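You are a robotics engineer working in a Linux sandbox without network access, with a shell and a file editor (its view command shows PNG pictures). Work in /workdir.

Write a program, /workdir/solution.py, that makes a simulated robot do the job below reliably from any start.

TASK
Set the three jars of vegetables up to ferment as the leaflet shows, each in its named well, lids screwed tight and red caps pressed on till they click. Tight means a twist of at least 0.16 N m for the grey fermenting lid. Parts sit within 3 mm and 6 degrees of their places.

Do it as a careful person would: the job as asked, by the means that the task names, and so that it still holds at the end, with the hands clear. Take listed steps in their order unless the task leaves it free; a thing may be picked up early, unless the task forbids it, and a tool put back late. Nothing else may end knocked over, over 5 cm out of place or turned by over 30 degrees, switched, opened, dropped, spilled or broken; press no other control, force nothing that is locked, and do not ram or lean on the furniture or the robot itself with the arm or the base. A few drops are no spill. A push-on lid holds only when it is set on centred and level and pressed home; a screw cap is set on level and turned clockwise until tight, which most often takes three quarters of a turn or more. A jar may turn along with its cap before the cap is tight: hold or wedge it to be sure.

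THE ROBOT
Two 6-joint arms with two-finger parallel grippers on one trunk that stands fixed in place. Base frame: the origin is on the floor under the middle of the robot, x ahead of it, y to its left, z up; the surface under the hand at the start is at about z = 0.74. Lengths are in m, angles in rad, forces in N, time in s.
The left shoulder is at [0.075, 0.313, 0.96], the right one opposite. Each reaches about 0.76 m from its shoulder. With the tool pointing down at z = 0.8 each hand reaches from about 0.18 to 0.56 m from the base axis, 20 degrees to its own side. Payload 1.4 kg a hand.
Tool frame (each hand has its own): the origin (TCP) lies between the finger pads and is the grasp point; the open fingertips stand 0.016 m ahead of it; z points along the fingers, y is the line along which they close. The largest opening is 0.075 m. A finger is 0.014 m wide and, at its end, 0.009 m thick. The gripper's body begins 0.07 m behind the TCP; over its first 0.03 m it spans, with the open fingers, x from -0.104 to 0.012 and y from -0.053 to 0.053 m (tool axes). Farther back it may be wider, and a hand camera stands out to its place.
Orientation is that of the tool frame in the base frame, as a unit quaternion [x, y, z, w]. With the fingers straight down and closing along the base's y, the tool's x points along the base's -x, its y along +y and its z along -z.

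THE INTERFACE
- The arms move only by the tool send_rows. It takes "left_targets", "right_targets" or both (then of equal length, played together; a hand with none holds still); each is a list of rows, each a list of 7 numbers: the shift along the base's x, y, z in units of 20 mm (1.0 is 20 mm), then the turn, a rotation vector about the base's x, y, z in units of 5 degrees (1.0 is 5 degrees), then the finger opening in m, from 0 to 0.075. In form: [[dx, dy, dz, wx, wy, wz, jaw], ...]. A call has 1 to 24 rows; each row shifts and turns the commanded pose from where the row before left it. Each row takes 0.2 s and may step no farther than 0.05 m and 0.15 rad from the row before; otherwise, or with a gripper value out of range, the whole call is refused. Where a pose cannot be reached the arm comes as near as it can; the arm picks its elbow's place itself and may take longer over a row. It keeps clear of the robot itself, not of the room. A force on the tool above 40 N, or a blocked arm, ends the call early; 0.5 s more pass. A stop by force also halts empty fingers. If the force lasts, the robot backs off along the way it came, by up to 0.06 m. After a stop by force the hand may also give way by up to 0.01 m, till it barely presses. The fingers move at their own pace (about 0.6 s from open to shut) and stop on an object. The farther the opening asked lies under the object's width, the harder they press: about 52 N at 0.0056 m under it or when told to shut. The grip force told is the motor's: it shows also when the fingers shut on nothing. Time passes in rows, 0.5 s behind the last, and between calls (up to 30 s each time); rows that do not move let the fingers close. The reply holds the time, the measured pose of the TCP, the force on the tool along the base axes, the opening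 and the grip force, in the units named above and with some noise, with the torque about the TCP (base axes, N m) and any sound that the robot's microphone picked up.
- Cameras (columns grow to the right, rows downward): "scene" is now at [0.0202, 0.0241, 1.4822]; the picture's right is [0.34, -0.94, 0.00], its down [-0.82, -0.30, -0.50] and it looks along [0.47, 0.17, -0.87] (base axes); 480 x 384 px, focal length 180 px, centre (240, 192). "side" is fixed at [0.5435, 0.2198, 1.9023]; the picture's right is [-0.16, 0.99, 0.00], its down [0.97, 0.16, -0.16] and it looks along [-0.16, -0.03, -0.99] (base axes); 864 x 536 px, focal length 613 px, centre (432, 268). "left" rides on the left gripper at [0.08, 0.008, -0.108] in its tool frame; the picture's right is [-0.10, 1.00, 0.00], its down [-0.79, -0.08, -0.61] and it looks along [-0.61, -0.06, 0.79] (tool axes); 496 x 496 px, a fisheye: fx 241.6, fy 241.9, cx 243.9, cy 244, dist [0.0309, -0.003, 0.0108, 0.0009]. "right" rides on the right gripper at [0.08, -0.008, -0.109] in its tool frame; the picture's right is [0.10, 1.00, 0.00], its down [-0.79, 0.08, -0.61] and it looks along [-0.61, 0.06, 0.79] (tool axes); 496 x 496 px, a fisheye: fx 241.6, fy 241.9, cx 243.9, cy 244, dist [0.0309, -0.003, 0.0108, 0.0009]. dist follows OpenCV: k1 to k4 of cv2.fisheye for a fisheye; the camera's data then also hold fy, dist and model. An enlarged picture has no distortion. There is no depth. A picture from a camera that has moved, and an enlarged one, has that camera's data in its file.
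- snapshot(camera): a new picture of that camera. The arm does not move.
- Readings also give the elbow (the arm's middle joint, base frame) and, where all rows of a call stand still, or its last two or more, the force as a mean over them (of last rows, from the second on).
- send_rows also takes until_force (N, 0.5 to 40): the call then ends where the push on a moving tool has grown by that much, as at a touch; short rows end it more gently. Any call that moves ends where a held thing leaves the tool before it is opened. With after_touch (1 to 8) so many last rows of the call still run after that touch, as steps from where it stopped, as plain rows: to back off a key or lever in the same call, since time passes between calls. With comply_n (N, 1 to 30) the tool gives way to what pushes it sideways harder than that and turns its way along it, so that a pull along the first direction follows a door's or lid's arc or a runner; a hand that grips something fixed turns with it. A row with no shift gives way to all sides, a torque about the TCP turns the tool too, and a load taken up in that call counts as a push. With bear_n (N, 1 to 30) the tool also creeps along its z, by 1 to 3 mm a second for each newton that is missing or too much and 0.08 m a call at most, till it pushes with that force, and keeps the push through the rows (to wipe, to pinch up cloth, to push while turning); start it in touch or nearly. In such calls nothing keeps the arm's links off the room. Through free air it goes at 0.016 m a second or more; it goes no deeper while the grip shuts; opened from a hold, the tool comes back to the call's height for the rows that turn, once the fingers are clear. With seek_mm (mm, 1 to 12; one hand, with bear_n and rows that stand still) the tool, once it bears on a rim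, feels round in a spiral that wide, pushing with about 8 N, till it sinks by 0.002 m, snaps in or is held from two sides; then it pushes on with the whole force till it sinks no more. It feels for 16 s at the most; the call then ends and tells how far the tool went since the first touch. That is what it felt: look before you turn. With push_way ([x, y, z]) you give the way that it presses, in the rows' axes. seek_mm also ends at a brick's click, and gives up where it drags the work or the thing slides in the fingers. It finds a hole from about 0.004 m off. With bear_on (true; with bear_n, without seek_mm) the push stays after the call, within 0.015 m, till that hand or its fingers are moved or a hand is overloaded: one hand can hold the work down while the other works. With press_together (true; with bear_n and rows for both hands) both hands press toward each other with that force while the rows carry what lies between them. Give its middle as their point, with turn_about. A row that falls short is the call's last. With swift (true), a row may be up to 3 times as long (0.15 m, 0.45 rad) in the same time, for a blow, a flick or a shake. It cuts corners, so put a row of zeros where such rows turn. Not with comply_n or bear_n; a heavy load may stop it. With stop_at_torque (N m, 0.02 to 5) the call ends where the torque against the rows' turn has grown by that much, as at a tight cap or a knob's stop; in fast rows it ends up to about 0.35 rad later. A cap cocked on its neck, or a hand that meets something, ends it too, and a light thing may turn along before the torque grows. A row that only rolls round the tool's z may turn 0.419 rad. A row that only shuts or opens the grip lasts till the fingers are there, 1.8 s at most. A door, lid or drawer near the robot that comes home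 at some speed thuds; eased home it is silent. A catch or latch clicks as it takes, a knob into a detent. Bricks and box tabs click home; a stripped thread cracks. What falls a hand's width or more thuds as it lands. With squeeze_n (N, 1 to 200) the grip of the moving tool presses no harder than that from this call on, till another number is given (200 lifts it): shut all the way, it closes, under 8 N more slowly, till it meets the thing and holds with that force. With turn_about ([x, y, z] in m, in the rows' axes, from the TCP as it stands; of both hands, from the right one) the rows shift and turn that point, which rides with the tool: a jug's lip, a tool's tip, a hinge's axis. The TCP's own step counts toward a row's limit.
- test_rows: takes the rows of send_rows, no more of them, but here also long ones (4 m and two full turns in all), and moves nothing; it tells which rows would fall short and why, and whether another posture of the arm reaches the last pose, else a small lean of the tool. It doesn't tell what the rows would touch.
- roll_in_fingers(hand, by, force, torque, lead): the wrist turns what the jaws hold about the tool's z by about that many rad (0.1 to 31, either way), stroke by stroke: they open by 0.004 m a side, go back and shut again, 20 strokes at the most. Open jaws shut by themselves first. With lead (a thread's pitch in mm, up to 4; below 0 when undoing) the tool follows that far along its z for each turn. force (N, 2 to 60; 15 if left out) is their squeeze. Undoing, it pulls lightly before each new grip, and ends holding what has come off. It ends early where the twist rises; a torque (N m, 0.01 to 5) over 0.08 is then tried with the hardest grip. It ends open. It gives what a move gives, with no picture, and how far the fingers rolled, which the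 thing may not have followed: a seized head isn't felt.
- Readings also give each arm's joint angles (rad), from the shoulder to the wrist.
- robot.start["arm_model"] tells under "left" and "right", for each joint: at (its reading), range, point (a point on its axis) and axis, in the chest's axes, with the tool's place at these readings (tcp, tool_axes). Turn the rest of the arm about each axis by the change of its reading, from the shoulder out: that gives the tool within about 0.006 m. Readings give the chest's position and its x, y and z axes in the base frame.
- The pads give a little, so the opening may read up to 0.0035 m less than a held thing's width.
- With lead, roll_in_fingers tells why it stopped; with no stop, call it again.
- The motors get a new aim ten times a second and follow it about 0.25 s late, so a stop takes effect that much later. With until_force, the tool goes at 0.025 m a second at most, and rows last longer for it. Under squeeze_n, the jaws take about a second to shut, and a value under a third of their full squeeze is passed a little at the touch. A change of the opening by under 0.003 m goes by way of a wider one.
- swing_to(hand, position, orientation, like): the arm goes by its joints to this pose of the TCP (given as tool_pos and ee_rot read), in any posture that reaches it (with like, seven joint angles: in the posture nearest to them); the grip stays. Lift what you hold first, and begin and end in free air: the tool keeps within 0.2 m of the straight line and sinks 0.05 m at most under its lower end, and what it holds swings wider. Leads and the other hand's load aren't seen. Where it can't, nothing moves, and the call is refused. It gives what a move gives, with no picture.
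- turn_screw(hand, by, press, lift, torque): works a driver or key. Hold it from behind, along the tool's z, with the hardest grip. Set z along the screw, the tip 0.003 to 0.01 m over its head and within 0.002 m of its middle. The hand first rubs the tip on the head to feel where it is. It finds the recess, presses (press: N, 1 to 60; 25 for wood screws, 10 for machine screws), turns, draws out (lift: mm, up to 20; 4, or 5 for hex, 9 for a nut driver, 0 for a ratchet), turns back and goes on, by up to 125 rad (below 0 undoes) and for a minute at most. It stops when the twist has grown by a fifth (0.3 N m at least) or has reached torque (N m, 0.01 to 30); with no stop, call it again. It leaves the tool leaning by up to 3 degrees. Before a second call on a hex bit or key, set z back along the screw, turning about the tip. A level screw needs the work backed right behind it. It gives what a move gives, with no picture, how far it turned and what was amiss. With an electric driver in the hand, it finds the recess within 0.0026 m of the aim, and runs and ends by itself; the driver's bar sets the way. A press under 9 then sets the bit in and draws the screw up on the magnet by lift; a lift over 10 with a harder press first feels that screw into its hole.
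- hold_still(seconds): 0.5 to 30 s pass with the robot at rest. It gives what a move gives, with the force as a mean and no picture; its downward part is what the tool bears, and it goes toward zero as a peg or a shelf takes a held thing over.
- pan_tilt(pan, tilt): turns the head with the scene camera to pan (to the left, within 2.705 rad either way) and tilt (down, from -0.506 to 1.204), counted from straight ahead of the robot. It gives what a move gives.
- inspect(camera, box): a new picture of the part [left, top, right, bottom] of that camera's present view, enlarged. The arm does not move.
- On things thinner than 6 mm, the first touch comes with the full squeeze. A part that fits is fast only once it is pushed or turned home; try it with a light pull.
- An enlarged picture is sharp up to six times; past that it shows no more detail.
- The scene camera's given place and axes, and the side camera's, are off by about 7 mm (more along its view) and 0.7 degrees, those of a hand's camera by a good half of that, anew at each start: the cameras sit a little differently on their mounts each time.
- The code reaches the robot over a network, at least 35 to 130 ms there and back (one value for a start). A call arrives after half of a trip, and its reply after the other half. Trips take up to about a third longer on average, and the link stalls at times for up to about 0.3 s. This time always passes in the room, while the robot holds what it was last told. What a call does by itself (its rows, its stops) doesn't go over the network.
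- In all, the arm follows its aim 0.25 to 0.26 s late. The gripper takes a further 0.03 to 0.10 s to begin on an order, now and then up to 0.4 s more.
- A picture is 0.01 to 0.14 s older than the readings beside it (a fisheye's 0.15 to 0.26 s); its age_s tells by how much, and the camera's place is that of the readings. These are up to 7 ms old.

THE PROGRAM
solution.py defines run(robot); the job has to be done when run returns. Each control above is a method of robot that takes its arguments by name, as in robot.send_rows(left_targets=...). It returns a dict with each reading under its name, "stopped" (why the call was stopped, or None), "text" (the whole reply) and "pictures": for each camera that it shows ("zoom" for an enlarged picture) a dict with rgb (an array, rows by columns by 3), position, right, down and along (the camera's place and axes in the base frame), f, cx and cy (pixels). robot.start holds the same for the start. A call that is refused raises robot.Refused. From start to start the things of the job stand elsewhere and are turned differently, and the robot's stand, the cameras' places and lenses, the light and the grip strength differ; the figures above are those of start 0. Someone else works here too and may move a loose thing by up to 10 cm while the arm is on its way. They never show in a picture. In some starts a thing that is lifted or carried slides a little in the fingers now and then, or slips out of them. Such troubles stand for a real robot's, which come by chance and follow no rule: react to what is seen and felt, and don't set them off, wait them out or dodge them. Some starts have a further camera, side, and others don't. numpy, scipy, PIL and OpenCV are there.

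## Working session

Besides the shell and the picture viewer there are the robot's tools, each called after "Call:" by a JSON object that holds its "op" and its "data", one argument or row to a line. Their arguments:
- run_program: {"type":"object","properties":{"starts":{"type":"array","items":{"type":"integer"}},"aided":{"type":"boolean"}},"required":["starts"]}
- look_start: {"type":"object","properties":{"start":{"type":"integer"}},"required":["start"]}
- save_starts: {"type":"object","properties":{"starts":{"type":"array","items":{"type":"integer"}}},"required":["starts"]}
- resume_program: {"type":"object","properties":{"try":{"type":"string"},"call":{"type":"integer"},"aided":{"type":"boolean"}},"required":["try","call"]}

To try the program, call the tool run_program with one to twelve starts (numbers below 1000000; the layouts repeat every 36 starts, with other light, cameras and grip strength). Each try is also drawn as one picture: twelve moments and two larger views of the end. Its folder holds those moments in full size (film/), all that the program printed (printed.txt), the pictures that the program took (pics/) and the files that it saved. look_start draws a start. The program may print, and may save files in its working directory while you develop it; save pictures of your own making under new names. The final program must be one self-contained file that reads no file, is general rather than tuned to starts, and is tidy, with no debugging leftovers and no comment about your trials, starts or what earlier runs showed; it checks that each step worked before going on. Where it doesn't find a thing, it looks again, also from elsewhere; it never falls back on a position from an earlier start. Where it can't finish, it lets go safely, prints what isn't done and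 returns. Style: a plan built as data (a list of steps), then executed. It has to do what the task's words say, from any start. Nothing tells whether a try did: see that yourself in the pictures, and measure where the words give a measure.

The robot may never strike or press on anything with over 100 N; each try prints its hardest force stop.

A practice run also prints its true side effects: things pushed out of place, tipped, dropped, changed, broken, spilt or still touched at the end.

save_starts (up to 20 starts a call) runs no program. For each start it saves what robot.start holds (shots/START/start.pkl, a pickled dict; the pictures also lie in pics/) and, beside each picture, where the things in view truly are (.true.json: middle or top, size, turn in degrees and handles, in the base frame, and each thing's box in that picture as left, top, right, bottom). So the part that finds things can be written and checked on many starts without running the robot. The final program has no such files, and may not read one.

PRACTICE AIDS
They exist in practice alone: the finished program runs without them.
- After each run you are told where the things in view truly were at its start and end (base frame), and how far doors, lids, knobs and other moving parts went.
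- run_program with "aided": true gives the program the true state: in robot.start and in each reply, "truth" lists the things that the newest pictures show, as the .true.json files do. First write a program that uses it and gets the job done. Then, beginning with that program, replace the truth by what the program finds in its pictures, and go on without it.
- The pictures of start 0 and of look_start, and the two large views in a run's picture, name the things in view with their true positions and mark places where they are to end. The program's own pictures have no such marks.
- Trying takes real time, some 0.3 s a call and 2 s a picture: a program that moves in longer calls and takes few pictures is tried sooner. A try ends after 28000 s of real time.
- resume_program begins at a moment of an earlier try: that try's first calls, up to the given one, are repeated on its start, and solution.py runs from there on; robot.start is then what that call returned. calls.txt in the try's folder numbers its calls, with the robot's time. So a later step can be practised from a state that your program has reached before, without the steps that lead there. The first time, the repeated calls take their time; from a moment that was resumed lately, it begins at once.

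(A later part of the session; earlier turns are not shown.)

Call:
{"op": "run_program", "data": {
  "starts": [704,705,706,707,708,709,710,711,712,713,714,715],
  "aided": true
}}

```text
start 704: the program ran to its end; ended at 986 s after 588 calls; force stops 0; side effects: none; picture: runs/053_start704/film.png
truly, at the start (base frame, m): fermenting jar stand middle [0.389, 0.278, 0.754], turned -91.0 degrees; kraut jar middle [0.448, 0.72, 0.792], turned 97.0 degrees; stoneware weight middle [0.286, 0.509, 0.755], turned -5.0 degrees; clear airlock middle [0.612, -0.026, 0.774], turned -35.0 degrees; yellow airlock float middle [0.282, -0.186, 0.755], turned -18.0 degrees; beet jar middle [0.434, 0.599, 0.792], turned -13.0 degrees; stoneware weight middle [0.496, 0.496, 0.755], turned 164.0 degrees; clear airlock middle [0.344, -0.198, 0.774], turned -123.0 degrees; yellow airlock float middle [0.274, -0.13, 0.755], turned 102.0 degrees; carrot jar middle [0.365, 0.497, 0.792], turned -53.0 degrees; stoneware weight middle [0.326, 0.64, 0.755], turned -21.0 degrees; clear airlock middle [0.461, -0.152, 0.774], turned 169.0 degrees; yellow airlock float middle [0.271, 0.23, 0.755], turned -28.0 degrees; grey fermenting lid middle [0.513, 0.341, 0.754], turned -24.0 degrees; red airlock cap middle [0.513, 0.257, 0.746], turned 33.0 degrees; grey fermenting lid middle [0.492, 0.151, 0.754], turned 3.0 degrees
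truly, at the end (base frame, m): fermenting jar stand middle [0.389, 0.278, 0.754], turned -91.0 degrees; kraut jar middle [0.391, 0.378, 0.802], turned 31.0 degrees; stoneware weight middle [0.386, 0.179, 0.837], turned -133.0 degrees; clear airlock middle [0.386, 0.18, 0.889], turned 6.0 degrees; yellow airlock float middle [0.389, 0.277, 0.895], turned 43.0 degrees; beet jar middle [0.39, 0.277, 0.802], turned -84.0 degrees; stoneware weight middle [0.39, 0.378, 0.837], turned 122.0 degrees; clear airlock middle [0.391, 0.378, 0.889], turned -56.0 degrees; yellow airlock float middle [0.391, 0.377, 0.895], turned 179.0 degrees; carrot jar middle [0.386, 0.18, 0.802], turned -166.0 degrees; stoneware weight middle [0.389, 0.276, 0.837], turned -107.0 degrees; clear airlock middle [0.389, 0.277, 0.889], turned -159.0 degrees; yellow airlock float middle [0.387, 0.179, 0.895], turned 37.0 degrees; grey fermenting lid middle [0.386, 0.18, 0.856], turned -160.0 degrees; red airlock cap middle [0.386, 0.18, 0.92], turned 69.0 degrees; grey fermenting lid middle [0.39, 0.277, 0.856], turned -50.0 degrees
undone 0

start 705: the program ran to its end; ended at 992 s after 593 calls; force stops 0; side effects: none; picture: runs/053_start705/film.png
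truly, at the start (base frame, m): fermenting jar stand middle [0.443, 0.262, 0.754], turned -90.0 degrees; kraut jar middle [0.455, 0.489, 0.792], turned 110.0 degrees; stoneware weight middle [0.365, 0.467, 0.755], turned 14.0 degrees; clear airlock middle [0.507, -0.096, 0.774], turned 134.0 degrees; yellow airlock float middle [0.345, 0.262, 0.755], turned -44.0 degrees; beet jar middle [0.493, 0.608, 0.792], turned -41.0 degrees; stoneware weight middle [0.418, 0.765, 0.755], turned 171.0 degrees; clear airlock middle [0.524, 0.07, 0.774], turned 14.0 degrees; yellow airlock float middle [0.567, 0.291, 0.755], turned 25.0 degrees; carrot jar middle [0.725, 0.607, 0.792], turned -159.0 degrees; stoneware weight middle [0.577, 0.429, 0.755], turned -85.0 degrees; clear airlock middle [0.498, -0.257, 0.774], turned 82.0 degrees; yellow airlock float middle [0.399, -0.046, 0.755], turned 137.0 degrees; grey fermenting lid middle [0.391, 0.592, 0.754], turned -142.0 degrees; red airlock cap middle [0.346, 0.053, 0.746], turned -162.0 degrees; grey fermenting lid middle [0.444, 0.036, 0.754], turned -10.0 degrees
truly, at the end (base frame, m): fermenting jar stand middle [0.442, 0.262, 0.754], turned -90.0 degrees; kraut jar middle [0.441, 0.36, 0.802], turned 55.0 degrees; stoneware weight middle [0.441, 0.361, 0.837], turned -43.0 degrees; clear airlock middle [0.441, 0.263, 0.889], turned 170.0 degrees; yellow airlock float middle [0.443, 0.164, 0.895], turned -62.0 degrees; beet jar middle [0.441, 0.263, 0.802], turned -127.0 degrees; stoneware weight middle [0.443, 0.166, 0.837], turned 68.0 degrees; clear airlock middle [0.442, 0.361, 0.889], turned 49.0 degrees; yellow airlock float middle [0.443, 0.262, 0.895], turned 35.0 degrees; carrot jar middle [0.443,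 0.164, 0.802], turned 122.0 degrees; stoneware weight middle [0.44, 0.263, 0.837], turned -139.0 degrees; clear airlock middle [0.443, 0.164, 0.889], turned 131.0 degrees; yellow airlock float middle [0.443, 0.361, 0.895], turned -169.0 degrees; grey fermenting lid middle [0.441, 0.36, 0.856], turned 155.0 degrees; red airlock cap middle [0.442, 0.361, 0.92], turned -112.0 degrees; grey fermenting lid middle [0.441, 0.263, 0.856], turned -75.0 degrees
undone 0

start 706: the program ran to its end; ended at 1405 s after 745 calls; force stops 0; side effects: none; picture: runs/053_start706/film.png
truly, at the start (base frame, m): fermenting jar stand middle [0.369, 0.174, 0.754], turned 85.0 degrees; kraut jar middle [0.472, 0.453, 0.792], turned 85.0 degrees; stoneware weight middle [0.393, 0.596, 0.755], turned 25.0 degrees; clear airlock middle [0.659, -0.134, 0.757], turned -83.0 degrees; yellow airlock float middle [0.513, -0.3, 0.755], turned -106.0 degrees; beet jar middle [0.523, 0.35, 0.792], turned -93.0 degrees; stoneware weight middle [0.362, 0.444, 0.755], turned -108.0 degrees; clear airlock middle [0.372, -0.364, 0.774], turned 21.0 degrees; yellow airlock float middle [0.724, -0.216, 0.755], turned -76.0 degrees; carrot jar middle [0.519, 0.574, 0.792], turned -20.0 degrees; stoneware weight middle [0.574, 0.47, 0.755], turned 154.0 degrees; clear airlock middle [0.765, -0.154, 0.757], turned -123.0 degrees; yellow airlock float middle [0.583, 0.036, 0.755], turned -172.0 degrees; grey fermenting lid middle [0.523, 0.239, 0.754], turned 2.0 degrees; red airlock cap middle [0.436, -0.171, 0.746], turned -79.0 degrees; grey fermenting lid middle [0.495, 0.143, 0.754], turned -60.0 degrees
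truly, at the end (base frame, m): fermenting jar stand middle [0.369, 0.174, 0.754], turned 85.0 degrees; kraut jar middle [0.361, 0.076, 0.802], turned 8.0 degrees; stoneware weight middle [0.369, 0.175, 0.837], turned -57.0 degrees; clear airlock middle [0.376, 0.275, 0.889], turned -70.0 degrees; yellow airlock float middle [0.377, 0.274, 0.895], turned -24.0 degrees; beet jar middle [0.369, 0.175, 0.802], turned -139.0 degrees; stoneware weight middle [0.362, 0.076, 0.837], turned 169.0 degrees; clear airlock middle [0.361, 0.076, 0.889], turned 87.0 degrees; yellow airlock float middle [0.362, 0.076, 0.895], turned -34.0 degrees; carrot jar middle [0.376, 0.275, 0.802], turned -82.0 degrees; stoneware weight middle [0.377, 0.275, 0.837], turned 106.0 degrees; clear airlock middle [0.369, 0.176, 0.889], turned -62.0 degrees; yellow airlock float middle [0.368, 0.175, 0.895], turned -167.0 degrees; grey fermenting lid middle [0.376, 0.275, 0.856], turned -43.0 degrees; red airlock cap middle [0.376, 0.275, 0.92], turned -15.0 degrees; grey fermenting lid middle [0.369, 0.175, 0.856], turned -60.0 degrees
undone 0

start 707: the program ran to its end; ended at 991 s after 571 calls; force stops 0; side effects: none; picture: runs/053_start707/film.png
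truly, at the start (base frame, m): fermenting jar stand middle [0.33, 0.284, 0.754], turned -85.0 degrees; kraut jar middle [0.372, 0.722, 0.792], turned 113.0 degrees; stoneware weight middle [0.337, 0.525, 0.755], turned 137.0 degrees; clear airlock middle [0.449, 0.053, 0.774], turned 96.0 degrees; yellow airlock float middle [0.484, -0.261, 0.755], turned -28.0 degrees; beet jar middle [0.537, 0.482, 0.792], turned 8.0 degrees; stoneware weight middle [0.536, 0.598, 0.755], turned -112.0 degrees; clear airlock middle [0.365, 0.091, 0.774], turned 84.0 degrees; yellow airlock float middle [0.64, 0.012, 0.755], turned 113.0 degrees; carrot jar middle [0.452, 0.603, 0.792], turned 112.0 degrees; stoneware weight middle [0.327, 0.631, 0.755], turned -90.0 degrees; clear airlock middle [0.419, -0.186, 0.774], turned -11.0 degrees; yellow airlock float middle [0.468, -0.037, 0.755], turned -16.0 degrees; grey fermenting lid middle [0.445, 0.507, 0.754], turned 83.0 degrees; red airlock cap middle [0.407, -0.014, 0.746], turned -92.0 degrees; grey fermenting lid middle [0.483, 0.294, 0.754], turned 127.0 degrees
truly, at the end (base frame, m): fermenting jar stand middle [0.33, 0.284, 0.754], turned -85.0 degrees; kraut jar middle [0.32, 0.382, 0.802], turned 45.0 degrees; stoneware weight middle [0.329, 0.282, 0.837], turned 67.0 degrees; clear airlock middle [0.329, 0.282, 0.889], turned 126.0 degrees; yellow airlock float middle [0.33, 0.282, 0.895], turned 51.0 degrees; beet jar middle [0.329, 0.282, 0.802], turned -43.0 degrees; stoneware weight middle [0.339, 0.183, 0.837], turned 163.0 degrees; clear airlock middle [0.32, 0.382, 0.889], turned 137.0 degrees; yellow airlock float middle [0.339, 0.184, 0.895], turned 139.0 degrees; carrot jar middle [0.339, 0.183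, 0.802], turned 20.0 degrees; stoneware weight middle [0.32, 0.382, 0.837], turned -155.0 degrees; clear airlock middle [0.338, 0.183, 0.889], turned 20.0 degrees; yellow airlock float middle [0.322, 0.382, 0.895], turned 42.0 degrees; grey fermenting lid middle [0.329, 0.282, 0.856], turned 26.0 degrees; red airlock cap middle [0.329, 0.282, 0.92], turned -54.0 degrees; grey fermenting lid middle [0.339, 0.183, 0.856], turned 94.0 degrees
undone 0

start 708: the program ran to its end; ended at 1149 s after 634 calls; force stops 0; side effects: none; picture: runs/053_start708/film.png
truly, at the start (base frame, m): fermenting jar stand middle [0.415, 0.082, 0.754], turned -99.0 degrees; kraut jar middle [0.44, 0.462, 0.792], turned -90.0 degrees; stoneware weight middle [0.519, 0.363, 0.755], turned -108.0 degrees; clear airlock middle [0.696, -0.157, 0.774], turned 143.0 degrees; yellow airlock float middle [0.483, -0.271, 0.755], turned -103.0 degrees; beet jar middle [0.428, 0.33, 0.792], turned 18.0 degrees; stoneware weight middle [0.335, 0.377, 0.755], turned 76.0 degrees; clear airlock middle [0.509, -0.153, 0.774], turned 130.0 degrees; yellow airlock float middle [0.643, -0.152, 0.755], turned 26.0 degrees; carrot jar middle [0.647, 0.446, 0.792], turned -26.0 degrees; stoneware weight middle [0.416, 0.544, 0.755], turned -29.0 degrees; clear airlock middle [0.56, -0.382, 0.774], turned -5.0 degrees; yellow airlock float middle [0.671, -0.251, 0.755], turned 44.0 degrees; grey fermenting lid middle [0.572, 0.271, 0.754], turned 21.0 degrees; red airlock cap middle [0.441, -0.334, 0.746], turned -152.0 degrees; grey fermenting lid middle [0.574, 0.172, 0.754], turned 78.0 degrees
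truly, at the end (base frame, m): fermenting jar stand middle [0.415, 0.082, 0.754], turned -99.0 degrees; kraut jar middle [0.429, 0.182, 0.802], turned 178.0 degrees; stoneware weight middle [0.412, 0.084, 0.837], turned 166.0 degrees; clear airlock middle [0.401, -0.017, 0.889], turned 171.0 degrees; yellow airlock float middle [0.429, 0.182, 0.895], turned -27.0 degrees; beet jar middle [0.414, 0.084, 0.802], turned -65.0 degrees; stoneware weight middle [0.429, 0.183, 0.837], turned -10.0 degrees; clear airlock middle [0.429, 0.183, 0.889], turned 154.0 degrees; yellow airlock float middle [0.414, 0.081, 0.895], turned 60.0 degrees; carrot jar middle [0.401, -0.017, 0.802], turned -79.0 degrees; stoneware weight middle [0.4, -0.017, 0.837], turned -125.0 degrees; clear airlock middle [0.413, 0.084, 0.889], turned 53.0 degrees; yellow airlock float middle [0.4, -0.018, 0.895], turned 80.0 degrees; grey fermenting lid middle [0.429, 0.182, 0.856], turned -44.0 degrees; red airlock cap middle [0.413, 0.084, 0.92], turned -97.0 degrees; grey fermenting lid middle [0.414, 0.084, 0.856], turned 29.0 degrees
undone 0

start 709: the program ran to its end; ended at 1122 s after 625 calls; force stops 0; side effects: none; picture: runs/053_start709/film.png
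truly, at the start (base frame, m): fermenting jar stand middle [0.343, 0.306, 0.754], turned -92.0 degrees; kraut jar middle [0.483, 0.794, 0.792], turned 114.0 degrees; stoneware weight middle [0.358, 0.51, 0.755], turned -157.0 degrees; clear airlock middle [0.467, 0.042, 0.774], turned 70.0 degrees; yellow airlock float middle [0.679, 0.04, 0.755], turned 140.0 degrees; beet jar middle [0.342, 0.703, 0.792], turned 166.0 degrees; stoneware weight middle [0.574, 0.732, 0.755], turned 132.0 degrees; clear airlock middle [0.669, -0.02, 0.774], turned -85.0 degrees; yellow airlock float middle [0.295, -0.114, 0.755], turned -7.0 degrees; carrot jar middle [0.571, 0.619, 0.792], turned -89.0 degrees; stoneware weight middle [0.374, 0.58, 0.755], turned 104.0 degrees; clear airlock middle [0.351, -0.056, 0.774], turned -80.0 degrees; yellow airlock float middle [0.42, -0.152, 0.755], turned 98.0 degrees; grey fermenting lid middle [0.467, 0.44, 0.754], turned -179.0 degrees; red airlock cap middle [0.325, 0.07, 0.746], turned -2.0 degrees; grey fermenting lid middle [0.533, 0.349, 0.754], turned -93.0 degrees
truly, at the end (base frame, m): fermenting jar stand middle [0.343, 0.306, 0.754], turned -92.0 degrees; kraut jar middle [0.348, 0.406, 0.802], turned 63.0 degrees; stoneware weight middle [0.341, 0.305, 0.837], turned 141.0 degrees; clear airlock middle [0.341, 0.305, 0.889], turned 104.0 degrees; yellow airlock float middle [0.34, 0.206, 0.895], turned 170.0 degrees; beet jar middle [0.342, 0.305, 0.802], turned 84.0 degrees; stoneware weight middle [0.34, 0.205, 0.837], turned 45.0 degrees; clear airlock middle [0.34, 0.205, 0.889], turned -64.0 degrees; yellow airlock float middle [0.347, 0.407, 0.895], turned 73.0 degrees; carrot jar middle [0.34, 0.205, 0.802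], turned 145.0 degrees; stoneware weight middle [0.348, 0.406, 0.837], turned 52.0 degrees; clear airlock middle [0.348, 0.406, 0.889], turned -9.0 degrees; yellow airlock float middle [0.341, 0.306, 0.895], turned 150.0 degrees; grey fermenting lid middle [0.34, 0.205, 0.856], turned 87.0 degrees; red airlock cap middle [0.348, 0.406, 0.92], turned 60.0 degrees; grey fermenting lid middle [0.348, 0.406, 0.856], turned -104.0 degrees
undone 0

start 710: the program ran to its end; ended at 1123 s after 597 calls; force stops 0; side effects: none; picture: runs/053_start710/film.png
truly, at the start (base frame, m): fermenting jar stand middle [0.42, 0.065, 0.754], turned -90.0 degrees; kraut jar middle [0.576, 0.351, 0.792], turned -15.0 degrees; stoneware weight middle [0.326, 0.037, 0.755], turned 77.0 degrees; clear airlock middle [0.652, -0.237, 0.774], turned 29.0 degrees; yellow airlock float middle [0.331, -0.019, 0.755], turned -30.0 degrees; beet jar middle [0.506, 0.463, 0.792], turned -62.0 degrees; stoneware weight middle [0.326, 0.132, 0.755], turned -65.0 degrees; clear airlock middle [0.395, -0.328, 0.774], turned 171.0 degrees; yellow airlock float middle [0.502, -0.426, 0.755], turned 136.0 degrees; carrot jar middle [0.351, 0.36, 0.792], turned -94.0 degrees; stoneware weight middle [0.369, 0.492, 0.755], turned 87.0 degrees; clear airlock middle [0.51, -0.331, 0.774], turned 31.0 degrees; yellow airlock float middle [0.365, -0.152, 0.755], turned 12.0 degrees; grey fermenting lid middle [0.432, 0.36, 0.754], turned 87.0 degrees; red airlock cap middle [0.359, -0.259, 0.746], turned -73.0 degrees; grey fermenting lid middle [0.536, 0.09, 0.754], turned -102.0 degrees
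truly, at the end (base frame, m): fermenting jar stand middle [0.42, 0.065, 0.754], turned -90.0 degrees; kraut jar middle [0.418, 0.167, 0.802], turned -94.0 degrees; stoneware weight middle [0.42, 0.068, 0.837], turned 82.0 degrees; clear airlock middle [0.42, -0.033, 0.889], turned 60.0 degrees; yellow airlock float middle [0.422, -0.034, 0.895], turned -130.0 degrees; beet jar middle [0.42, 0.067, 0.802], turned -169.0 degrees; stoneware weight middle [0.419, -0.033, 0.837], turned 179.0 degrees; clear airlock middle [0.418, 0.167, 0.889], turned -110.0 degrees; yellow airlock float middle [0.42, 0.065, 0.895], turned -162.0 degrees; carrot jar middle [0.42, -0.033, 0.802], turned 170.0 degrees; stoneware weight middle [0.418, 0.166, 0.837], turned -20.0 degrees; clear airlock middle [0.42, 0.067, 0.889], turned 82.0 degrees; yellow airlock float middle [0.418, 0.167, 0.895], turned 49.0 degrees; grey fermenting lid middle [0.42, 0.067, 0.856], turned -7.0 degrees; red airlock cap middle [0.42, 0.067, 0.92], turned -34.0 degrees; grey fermenting lid middle [0.42, -0.033, 0.856], turned -118.0 degrees
undone 0

start 711: the program ran to its end; ended at 1133 s after 670 calls; force stops 0; side effects: none; picture: runs/053_start711/film.png
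truly, at the start (base frame, m): fermenting jar stand middle [0.37, 0.115, 0.754], turned -90.0 degrees; kraut jar middle [0.32, 0.517, 0.792], turned 124.0 degrees; stoneware weight middle [0.467, 0.209, 0.755], turned -162.0 degrees; clear airlock middle [0.386, -0.19, 0.774], turned -79.0 degrees; yellow airlock float middle [0.269, 0.052, 0.755], turned -67.0 degrees; beet jar middle [0.39, 0.379, 0.792], turned 115.0 degrees; stoneware weight middle [0.435, 0.461, 0.755], turned -93.0 degrees; clear airlock middle [0.318, -0.15, 0.774], turned 178.0 degrees; yellow airlock float middle [0.678, -0.171, 0.755], turned -84.0 degrees; carrot jar middle [0.445, 0.577, 0.792], turned -167.0 degrees; stoneware weight middle [0.299, 0.328, 0.755], turned 104.0 degrees; clear airlock middle [0.353, -0.257, 0.774], turned -97.0 degrees; yellow airlock float middle [0.6, -0.155, 0.755], turned -42.0 degrees; grey fermenting lid middle [0.516, 0.342, 0.754], turned -9.0 degrees; red airlock cap middle [0.424, -0.338, 0.746], turned -126.0 degrees; grey fermenting lid middle [0.499, 0.126, 0.754], turned -108.0 degrees
truly, at the end (base frame, m): fermenting jar stand middle [0.37, 0.115, 0.754], turned -90.0 degrees; kraut jar middle [0.368, 0.217, 0.802], turned 44.0 degrees; stoneware weight middle [0.372, 0.015, 0.837], turned 161.0 degrees; clear airlock middle [0.371, 0.015, 0.889], turned -52.0 degrees; yellow airlock float middle [0.37, 0.215, 0.895], turned -2.0 degrees; beet jar middle [0.368, 0.117, 0.802], turned 47.0 degrees; stoneware weight middle [0.369, 0.216, 0.837], turned -158.0 degrees; clear airlock middle [0.368, 0.216, 0.889], turned -138.0 degrees; yellow airlock float middle [0.37, 0.015, 0.895], turned -44.0 degrees; carrot jar middle [0.371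, 0.016, 0.802], turned 92.0 degrees; stoneware weight middle [0.368, 0.118, 0.837], turned 24.0 degrees; clear airlock middle [0.368, 0.117, 0.889], turned -51.0 degrees; yellow airlock float middle [0.369, 0.116, 0.895], turned -33.0 degrees; grey fermenting lid middle [0.368, 0.217, 0.856], turned -55.0 degrees; red airlock cap middle [0.371, 0.015, 0.92], turned -74.0 degrees; grey fermenting lid middle [0.368, 0.117, 0.856], turned -142.0 degrees
undone 0

start 712: the program ran to its end; ended at 1219 s after 657 calls; force stops 0; side effects: none; picture: runs/053_start712/film.png
truly, at the start (base frame, m): fermenting jar stand middle [0.42, 0.215, 0.754], turned -90.0 degrees; kraut jar middle [0.46, 0.681, 0.792], turned -136.0 degrees; stoneware weight middle [0.469, 0.466, 0.755], turned -91.0 degrees; clear airlock middle [0.673, -0.174, 0.774], turned 0.0 degrees; yellow airlock float middle [0.364, -0.309, 0.755], turned -171.0 degrees; beet jar middle [0.554, 0.458, 0.792], turned 157.0 degrees; stoneware weight middle [0.33, 0.226, 0.755], turned 109.0 degrees; clear airlock middle [0.412, -0.216, 0.774], turned -91.0 degrees; yellow airlock float middle [0.398, -0.092, 0.755], turned -12.0 degrees; carrot jar middle [0.659, 0.514, 0.792], turned -109.0 degrees; stoneware weight middle [0.334, 0.299, 0.755], turned 100.0 degrees; clear airlock middle [0.512, 0.029, 0.774], turned 137.0 degrees; yellow airlock float middle [0.521, 0.099, 0.755], turned 142.0 degrees; grey fermenting lid middle [0.353, 0.543, 0.754], turned 178.0 degrees; red airlock cap middle [0.427, -0.153, 0.746], turned -10.0 degrees; grey fermenting lid middle [0.546, 0.193, 0.754], turned 32.0 degrees
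truly, at the end (base frame, m): fermenting jar stand middle [0.42, 0.215, 0.754], turned -90.0 degrees; kraut jar middle [0.418, 0.315, 0.802], turned 165.0 degrees; stoneware weight middle [0.418, 0.316, 0.837], turned -130.0 degrees; clear airlock middle [0.418, 0.115, 0.889], turned 48.0 degrees; yellow airlock float middle [0.418, 0.115, 0.895], turned -120.0 degrees; beet jar middle [0.42, 0.217, 0.802], turned 103.0 degrees; stoneware weight middle [0.418, 0.218, 0.837], turned -166.0 degrees; clear airlock middle [0.419, 0.217, 0.889], turned -27.0 degrees; yellow airlock float middle [0.418, 0.314, 0.895], turned 39.0 degrees; carrot jar middle [0.418, 0.115, 0.802], turned -154.0 degrees; stoneware weight middle [0.418, 0.115, 0.837], turned 156.0 degrees; clear airlock middle [0.418, 0.315, 0.889], turned 164.0 degrees; yellow airlock float middle [0.42, 0.215, 0.895], turned 114.0 degrees; grey fermenting lid middle [0.418, 0.315, 0.856], turned 126.0 degrees; red airlock cap middle [0.418, 0.315, 0.92], turned 45.0 degrees; grey fermenting lid middle [0.418, 0.115, 0.856], turned 28.0 degrees
undone 0

start 713: the program ran to its end; ended at 982 s after 556 calls; force stops 0; side effects: none; picture: runs/053_start713/film.png
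truly, at the start (base frame, m): fermenting jar stand middle [0.292, 0.189, 0.754], turned -72.0 degrees; kraut jar middle [0.52, 0.601, 0.792], turned -128.0 degrees; stoneware weight middle [0.47, 0.338, 0.755], turned -99.0 degrees; clear airlock middle [0.519, -0.294, 0.774], turned 163.0 degrees; yellow airlock float middle [0.258, -0.024, 0.755], turned -169.0 degrees; beet jar middle [0.359, 0.455, 0.792], turned -101.0 degrees; stoneware weight middle [0.304, 0.533, 0.755], turned 156.0 degrees; clear airlock middle [0.597, -0.09, 0.774], turned -158.0 degrees; yellow airlock float middle [0.456, -0.026, 0.755], turned -125.0 degrees; carrot jar middle [0.613, 0.456, 0.792], turned 34.0 degrees; stoneware weight middle [0.268, 0.611, 0.755], turned -81.0 degrees; clear airlock middle [0.245, -0.247, 0.774], turned -173.0 degrees; yellow airlock float middle [0.374, -0.164, 0.755], turned 86.0 degrees; grey fermenting lid middle [0.455, 0.265, 0.754], turned -90.0 degrees; red airlock cap middle [0.283, -0.08, 0.746], turned 106.0 degrees; grey fermenting lid middle [0.474, 0.163, 0.754], turned -24.0 degrees
truly, at the end (base frame, m): fermenting jar stand middle [0.292, 0.189, 0.754], turned -72.0 degrees; kraut jar middle [0.263, 0.283, 0.802], turned 141.0 degrees; stoneware weight middle [0.264, 0.282, 0.837], turned -130.0 degrees; clear airlock middle [0.292, 0.189, 0.889], turned -131.0 degrees; yellow airlock float middle [0.263, 0.283, 0.895], turned -115.0 degrees; beet jar middle [0.292, 0.189, 0.802], turned 178.0 degrees; stoneware weight middle [0.292, 0.189, 0.837], turned 59.0 degrees; clear airlock middle [0.321, 0.095, 0.889], turned -153.0 degrees; yellow airlock float middle [0.292, 0.19, 0.895], turned -111.0 degrees; carrot jar middle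 [0.321, 0.095, 0.802], turned -59.0 degrees; stoneware weight middle [0.322, 0.095, 0.837], turned 143.0 degrees; clear airlock middle [0.263, 0.283, 0.889], turned -130.0 degrees; yellow airlock float middle [0.322, 0.095, 0.895], turned 104.0 degrees; grey fermenting lid middle [0.321, 0.095, 0.856], turned -176.0 degrees; red airlock cap middle [0.263, 0.283, 0.92], turned 154.0 degrees; grey fermenting lid middle [0.292, 0.189, 0.856], turned -58.0 degrees
undone 0

start 714: the program ran to its end; ended at 1100 s after 621 calls; force stops 0; side effects: none; picture: runs/053_start714/film.png
truly, at the start (base frame, m): fermenting jar stand middle [0.355, 0.167, 0.754], turned -88.0 degrees; kraut jar middle [0.323, 0.391, 0.792], turned -71.0 degrees; stoneware weight middle [0.63, 0.47, 0.755], turned -114.0 degrees; clear airlock middle [0.384, -0.105, 0.774], turned 92.0 degrees; yellow airlock float middle [0.398, -0.205, 0.755], turned -40.0 degrees; beet jar middle [0.426, 0.399, 0.792], turned -106.0 degrees; stoneware weight middle [0.326, 0.568, 0.755], turned 129.0 degrees; clear airlock middle [0.521, 0.174, 0.774], turned -15.0 degrees; yellow airlock float middle [0.597, -0.195, 0.755], turned 155.0 degrees; carrot jar middle [0.521, 0.466, 0.792], turned -94.0 degrees; stoneware weight middle [0.51, 0.563, 0.755], turned -107.0 degrees; clear airlock middle [0.509, -0.293, 0.774], turned 83.0 degrees; yellow airlock float middle [0.562, 0.01, 0.755], turned 42.0 degrees; grey fermenting lid middle [0.516, 0.364, 0.754], turned 86.0 degrees; red airlock cap middle [0.443, -0.325, 0.746], turned 21.0 degrees; grey fermenting lid middle [0.512, 0.266, 0.754], turned 8.0 degrees
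truly, at the end (base frame, m): fermenting jar stand middle [0.355, 0.167, 0.754], turned -89.0 degrees; kraut jar middle [0.351, 0.268, 0.802], turned -121.0 degrees; stoneware weight middle [0.356, 0.068, 0.837], turned -179.0 degrees; clear airlock middle [0.353, 0.168, 0.889], turned 120.0 degrees; yellow airlock float middle [0.354, 0.168, 0.895], turned -8.0 degrees; beet jar middle [0.353, 0.168, 0.802], turned -170.0 degrees; clear airlock middle [0.351, 0.268, 0.889], turned -5.0 degrees; yellow airlock float middle [0.356, 0.067, 0.895], turned -165.0 degrees; carrot jar middle [0.356, 0.068, 0.802], turned -174.0 degrees; stoneware weight middle [0.353, 0.17, 0.837], turned 174.0 degrees; clear airlock middle [0.356, 0.068, 0.889], turned 133.0 degrees; yellow airlock float middle [0.351, 0.268, 0.895], turned 67.0 degrees; grey fermenting lid middle [0.351, 0.268, 0.856], turned 47.0 degrees; red airlock cap middle [0.353, 0.168, 0.92], turned 84.0 degrees; grey fermenting lid middle [0.356, 0.068, 0.856], turned -94.0 degrees; red airlock cap middle [0.356, 0.068, 0.92], turned 3.0 degrees
undone 0

start 715: the program ran to its end; ended at 1060 s after 590 calls; force stops 0; side effects: none; picture: runs/053_start715/film.png
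truly, at the start (base frame, m): fermenting jar stand middle [0.37, 0.115, 0.754], turned -90.0 degrees; kraut jar middle [0.534, 0.409, 0.792], turned -55.0 degrees; stoneware weight middle [0.336, 0.323, 0.755], turned 162.0 degrees; clear airlock middle [0.535, -0.024, 0.774], turned -61.0 degrees; yellow airlock float middle [0.279, -0.011, 0.755], turned 103.0 degrees; beet jar middle [0.436, 0.37, 0.792], turned 101.0 degrees; stoneware weight middle [0.34, 0.598, 0.755], turned 115.0 degrees; clear airlock middle [0.464, -0.178, 0.774], turned 126.0 degrees; yellow airlock float middle [0.351, -0.104, 0.755], turned 89.0 degrees; carrot jar middle [0.375, 0.46, 0.792], turned 107.0 degrees; stoneware weight middle [0.284, 0.199, 0.755], turned 64.0 degrees; clear airlock middle [0.338, -0.261, 0.774], turned 94.0 degrees; yellow airlock float middle [0.425, -0.089, 0.755], turned -135.0 degrees; grey fermenting lid middle [0.525, 0.127, 0.754], turned -38.0 degrees; red airlock cap middle [0.278, -0.2, 0.746], turned -12.0 degrees; grey fermenting lid middle [0.616, -0.186, 0.754], turned -21.0 degrees
truly, at the end (base frame, m): fermenting jar stand middle [0.37, 0.115, 0.754], turned -90.0 degrees; kraut jar middle [0.369, 0.217, 0.802], turned -130.0 degrees; stoneware weight middle [0.367, 0.217, 0.837], turned 97.0 degrees; clear airlock middle [0.369, 0.217, 0.889], turned -41.0 degrees; yellow airlock float middle [0.37, 0.014, 0.895], turned 122.0 degrees; beet jar middle [0.369, 0.114, 0.802], turned 27.0 degrees; stoneware weight middle [0.369, 0.112, 0.837], turned 4.0 degrees; clear airlock middle [0.369, 0.113, 0.889], turned 162.0 degrees; yellow airlock float middle [0.37, 0.216, 0.895], turned 128.0 degrees; carrot jar middle [0.368, 0.015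, 0.802], turned 15.0 degrees; stoneware weight middle [0.367, 0.014, 0.837], turned 128.0 degrees; clear airlock middle [0.368, 0.015, 0.889], turned 132.0 degrees; yellow airlock float middle [0.371, 0.114, 0.895], turned -135.0 degrees; grey fermenting lid middle [0.369, 0.217, 0.856], turned -79.0 degrees; red airlock cap middle [0.369, 0.217, 0.92], turned 37.0 degrees; grey fermenting lid middle [0.368, 0.015, 0.856], turned -35.0 degrees
undone 0
```

```bash
cd /workdir/dev && ls; cat w30.py; cat w29.py; grep -h "weight sits" ../runs/053*/log.txt | head -60
```

```text
__pycache__
a1.py
a2.py
a3.py
b1.py
b2.py
ba.pkl
base.py
build.py
c1.py
c2.py
c3.py
c4.py
ck.py
code028.py
code029.py
code030.py
code031.py
code032.py
code033.py
code034.py
code035.py
code036.py
code038.py
code039.py
code040.py
code041.py
code042.py
code043.py
code044.py
code052.py
code053.py
combs
e052.txt
e1.py
e2.py
e9.py
ed.py
ends.py
ends_052.png
f1.py
final_candidate.py
furn0.pkl
furn1.pkl
furn10.pkl
furn11.pkl
furn12.pkl
furn13.pkl
furn14.pkl
furn15.pkl
furn16.pkl
furn17.pkl
furn2.pkl
furn3.pkl
furn4.pkl
furn5.pkl
furn6.pkl
furn7.pkl
furn8.pkl
furn9.pkl
g1.py
g2.py
g3.py
g4.py
h1.py
harness.py
harness_old.py
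j1.py
j2.py
j3.py
k1.py
k2.py
k3.py
k4.py
kin0.py
l1.py
l2.py
l3.py
l4.py
lf.py
lib.py
m.png
m1.png
m2.png
m54.png
m58.png
mk.py
montage.py
o1.txt
o2.txt
off.py
ov
p1.py
p2.py
p3.py
pnp0.pkl
pnp006.pkl
pnp4.pkl
probe.py
probe1.py
q1.py
q2.py
q3.py
q4.py
r1.py
r2.py
r3.sh
rec.py
reg.pkl
rests
room.py
roomonly.py
rp.py
s1.py
s9.py
slide.py
sm.py
sm2.py
smoke.py
src
src_032
src_033
src_034
src_039
src_040
src_041
src_042
src_043
src_044
src_052
src_053
src_before_drag
src_before_handover
st1.py
state.pkl
t1.py
t2.py
t3.py
t4.py
t5.py
t6.py
t7.py
t8.py
t9.py
topple.py
topple2.py
trial.py
truth.py
truths.pkl
truths.py
tw.py
u1.py
u2.py
u3.py
u4.py
u5.py
u6.py
u7.py
v1.py
vis0.py
w1.py
w10.py
w11.py
w12.py
w13.py
w14.py
w15.py
w16.py
w17.py
w18.py
w19.py
w2.py
w20.py
w21.py
w22.py
w23.py
w24.py
w25.py
w26.py
w27.py
w28.py
w29.py
w3.py
w30.py
w31.py
w32.py
w33.py
w34.py
w35.py
w36.py
w4.py
w5.py
w6.py
w7.py
w8.py
w9.py
x1.py
x2.py
x3.py
z1.py
# true offsets of weights and floats from their bases by stage, and the estimate's error (aided runs)
import sys
exec(open('rp.py').read())
pat=sys.argv[1] if len(sys.argv)>1 else '0[34]*'
runs=[d for d in sorted(glob.glob('/workdir/runs/'+pat)) if os.path.exists(d+'/log.txt') and 'true[' in open(d+'/log.txt').read()]
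out={}
for d in runs:
    R=replies(d); cks=checkpoints(d)
    def truth_after(n,t):
        for m in range(n,max(n-25,0),-1):
            r=R[m][2]
            if r.get('truth') and r.get('pictures'):
                c=[x for x in r['truth'] if x['name'].split()[-1]==t.kind and norm(np.array(x['centre'])-t.middle)<.012]
                if c: return np.array(c[0]['centre'])
    stage=set()
    for n in cks:
        try: W,plan=undump(f'{d}/ck_{n:04d}.pkl',None)
        except Exception: continue
        for v in VEGETABLES:
            k=[k for k in PARTS if W.sitting(k,v) and W.sitting(k,v).home]
            if k and (v,k[-1]) not in stage:
                stage.add((v,k[-1]))
                for kind in ('weight','float'):
                    if kind in k:
                        t=W.sitting(kind,v);a,b=truth_after(n,t),truth_after(n,t.parent)
                        if a is not None and b is not None:
                            arm=min(W.arms.values(),key=lambda x:norm(x.frame[:3,3]-t.middle))
                            out[d,v,kind,k[-1]]=np.r_[(a-b)[:2]*1e3,(t.middle-t.parent.middle)[:2]*1e3,tilt_and_heading(arm.frame),arm.side=='left']
rms=lambda a:np.sqrt((a**2).sum(-1).mean())
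def rot(v,a): return np.c_[v[:,0]*np.cos(a)+v[:,1]*np.sin(a),-v[:,0]*np.sin(a)+v[:,1]*np.cos(a)]
for kind,sts in (('weight',('weight','lid','airlock')),('float',('float','cap'))):
    for st in sts:
        keys=[k for k in out if k[2:]==(kind,st)]
        if not keys: continue
        a=np.array([out[k] for k in keys]);t,e=a[:,:2],a[:,2:4]
        print(kind,'after',st,len(a),'true mean',t.mean(0).round(2),'rms %.2f'%rms(t),'| est-true mean',(e-t).mean(0).round(2),'rms %.2f'%rms(e-t))
        if st==kind:
            for side in (1,0):
                m=a[:,6]==side
                if m.sum():
                    h=rot(t[m],a[m,5]);g=rot((e-t)[m],a[m,5]);print('   side',side,m.sum(),'in hand axes: true mean',h.mean(0).round(2),'sd',h.std(0).round(2),'est-true',g.mean(0).round(2),'sd',g.std(0).round(2),'tilt',np.percentile(a[m,4]/DEG,[10,50,90]).round(),'heading',np.percentile(a[m,5]/DEG,[10,50,90]).round())
        else:
            b=np.array([out[k][:2]-out[(*k[:3],kind)][:2] for k in keys if (*k[:3],kind) in out]);print('   moved since',b.mean(0).round(2),'rms %.2f'%rms(b))
a=np.load('/tmp/stages.npy');print('jar offset percentiles',np.percentile(norm(a[:,-1,:2],axis=1),[10,25,50,75,90,97]).round(2))
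# true jar offsets in the well by stage, and the estimate's error (aided runs)
import sys
exec(open('rp.py').read())
runs=[d for d in sorted(glob.glob('/workdir/runs/0[34]*')) if os.path.exists(d+'/log.txt') and 'true[' in open(d+'/log.txt').read() and d.split('/')[-1][:3]>='028']
rows=[]
for d in runs:
    try:
        R=replies(d); cks=checkpoints(d)
        if len(R)<450: continue
        def truth_after(n):
            seen={}
            for m in range(n,max(n-40,0),-1):
                r=R[m][2]
                if r.get('truth') and r.get('pictures'):
                    for x in r['truth']:
                        if 'jar' in x['name']: seen.setdefault(x['name'].split()[0],x)
            return seen
        stage={}
        for n in cks:
            W,plan=undump(f'{d}/ck_{n:04d}.pkl',None)
            S=W.sight
            for v in VEGETABLES:
                k=[k for k in PARTS if W.sitting(k,v) and W.sitting(k,v).home]
                if k and (v,k[-1]) not in stage:
                    T=truth_after(n)
                    if v in T and 'fermenting' in T:
                        well=S.one('well',v).frame;st=S.one('stand').frame
                        tw=np.array(T['fermenting']['centre'])+(well-st)[:3,3]
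                        jar=W.sitting('jar',v)
                        stage[v,k[-1]]=((np.array(T[v]['centre'])-tw)[:2]*1e3,(jar.middle-well[:3,3])[:2]*1e3,T[v]['yaw'])
        for v in VEGETABLES:
            if all((v,k) in stage for k in PARTS): rows.append([np.r_[stage[v,k][0],stage[v,k][1],stage[v,k][2]] for k in PARTS])
    except Exception as e: print(d,repr(e)[:80])
rows=np.array(rows);np.save('/tmp/stages.npy',rows);print(len(rows))
rms=lambda a:np.sqrt((a**2).sum(-1).mean())
for i,k in enumerate(PARTS):
    t,e=rows[:,i,:2],rows[:,i,2:4]
    print(k,'true mean',t.mean(0).round(2),'rms %.2f'%rms(t),'est-true mean',(e-t).mean(0).round(2),'rms %.2f'%rms(e-t),'moved rms %.2f'%rms(t-rows[:,max(i-1,0),:2]),'turned',np.percentile(abs((rows[:,i,4]-rows[:,max(i-1,0),4]+180)%360-180),[50,90]))
TROUBLE Moved('the weight sits 1.0 mm aside, 0.6 mm high and leans 1 degrees') at ['fit:2466', 'check_seat:2149']
PRINT weight for the beet: the weight sits 1.0 mm aside, 0.6 mm high and leans 1 degrees
TROUBLE Moved('the weight sits 0.9 mm aside, -0.8 mm high and leans 0 degrees') at ['fit:2466', 'check_seat:2149']
PRINT weight for the beet: the weight sits 0.9 mm aside, -0.8 mm high and leans 0 degrees
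TROUBLE Moved('the weight sits 1.2 mm aside, -0.0 mm high and leans 1 degrees') at ['fit:2466', 'check_seat:2149']
PRINT weight for the beet: the weight sits 1.2 mm aside, -0.0 mm high and leans 1 degrees
TROUBLE Moved('the weight sits 1.4 mm aside, 0.5 mm high and leans 0 degrees') at ['fit:2466', 'check_seat:2149']
PRINT weight for the carrot: the weight sits 1.4 mm aside, 0.5 mm high and leans 0 degrees
TROUBLE Moved('the weight sits 0.9 mm aside, 0.3 mm high and leans 1 degrees') at ['fit:2466', 'check_seat:2149']
PRINT weight for the carrot: the weight sits 0.9 mm aside, 0.3 mm high and leans 1 degrees
TROUBLE Moved('the weight sits 1.1 mm aside, -0.3 mm high and leans 1 degrees') at ['fit:2466', 'check_seat:2149']
PRINT weight for the beet: the weight sits 1.1 mm aside, -0.3 mm high and leans 1 degrees
TROUBLE Moved('the weight sits 1.6 mm aside, 0.1 mm high and leans 0 degrees') at ['fit:2466', 'check_seat:2149']
PRINT weight for the beet: the weight sits 1.6 mm aside, 0.1 mm high and leans 0 degrees
TROUBLE Moved('the weight sits 1.4 mm aside, 0.5 mm high and leans 1 degrees') at ['fit:2466', 'check_seat:2149']
PRINT weight for the beet: the weight sits 1.4 mm aside, 0.5 mm high and leans 1 degrees
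TROUBLE Moved('the weight sits 0.9 mm aside, 0.3 mm high and leans 1 degrees') at ['fit:2466', 'check_seat:2149']
PRINT weight for the carrot: the weight sits 0.9 mm aside, 0.3 mm high and leans 1 degrees
TROUBLE Moved('the weight sits 1.3 mm aside, 0.6 mm high and leans 0 degrees') at ['fit:2466', 'check_seat:2149']
PRINT weight for the carrot: the weight sits 1.3 mm aside, 0.6 mm high and leans 0 degrees
TROUBLE Moved('the weight sits 1.1 mm aside, 0.7 mm high and leans 0 degrees') at ['fit:2466', 'check_seat:2149']
PRINT weight for the carrot: the weight sits 1.1 mm aside, 0.7 mm high and leans 0 degrees
TROUBLE Moved('the weight sits 1.2 mm aside, 0.3 mm high and leans 1 degrees') at ['fit:2466', 'check_seat:2149']
PRINT weight for the beet: the weight sits 1.2 mm aside, 0.3 mm high and leans 1 degrees
TROUBLE Moved('the weight sits 1.3 mm aside, 0.1 mm high and leans 1 degrees') at ['fit:2466', 'check_seat:2149']
PRINT weight for the carrot: the weight sits 1.3 mm aside, 0.1 mm high and leans 1 degrees
TROUBLE Moved('the weight sits 1.7 mm aside, -0.1 mm high and leans 1 degrees') at ['fit:2466', 'check_seat:2149']
PRINT weight for the kraut: the weight sits 1.7 mm aside, -0.1 mm high and leans 1 degrees
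TROUBLE Moved('the weight sits 1.2 mm aside, 0.6 mm high and leans 1 degrees') at ['fit:2466', 'check_seat:2149']
PRINT weight for the carrot: the weight sits 1.2 mm aside, 0.6 mm high and leans 1 degrees
```

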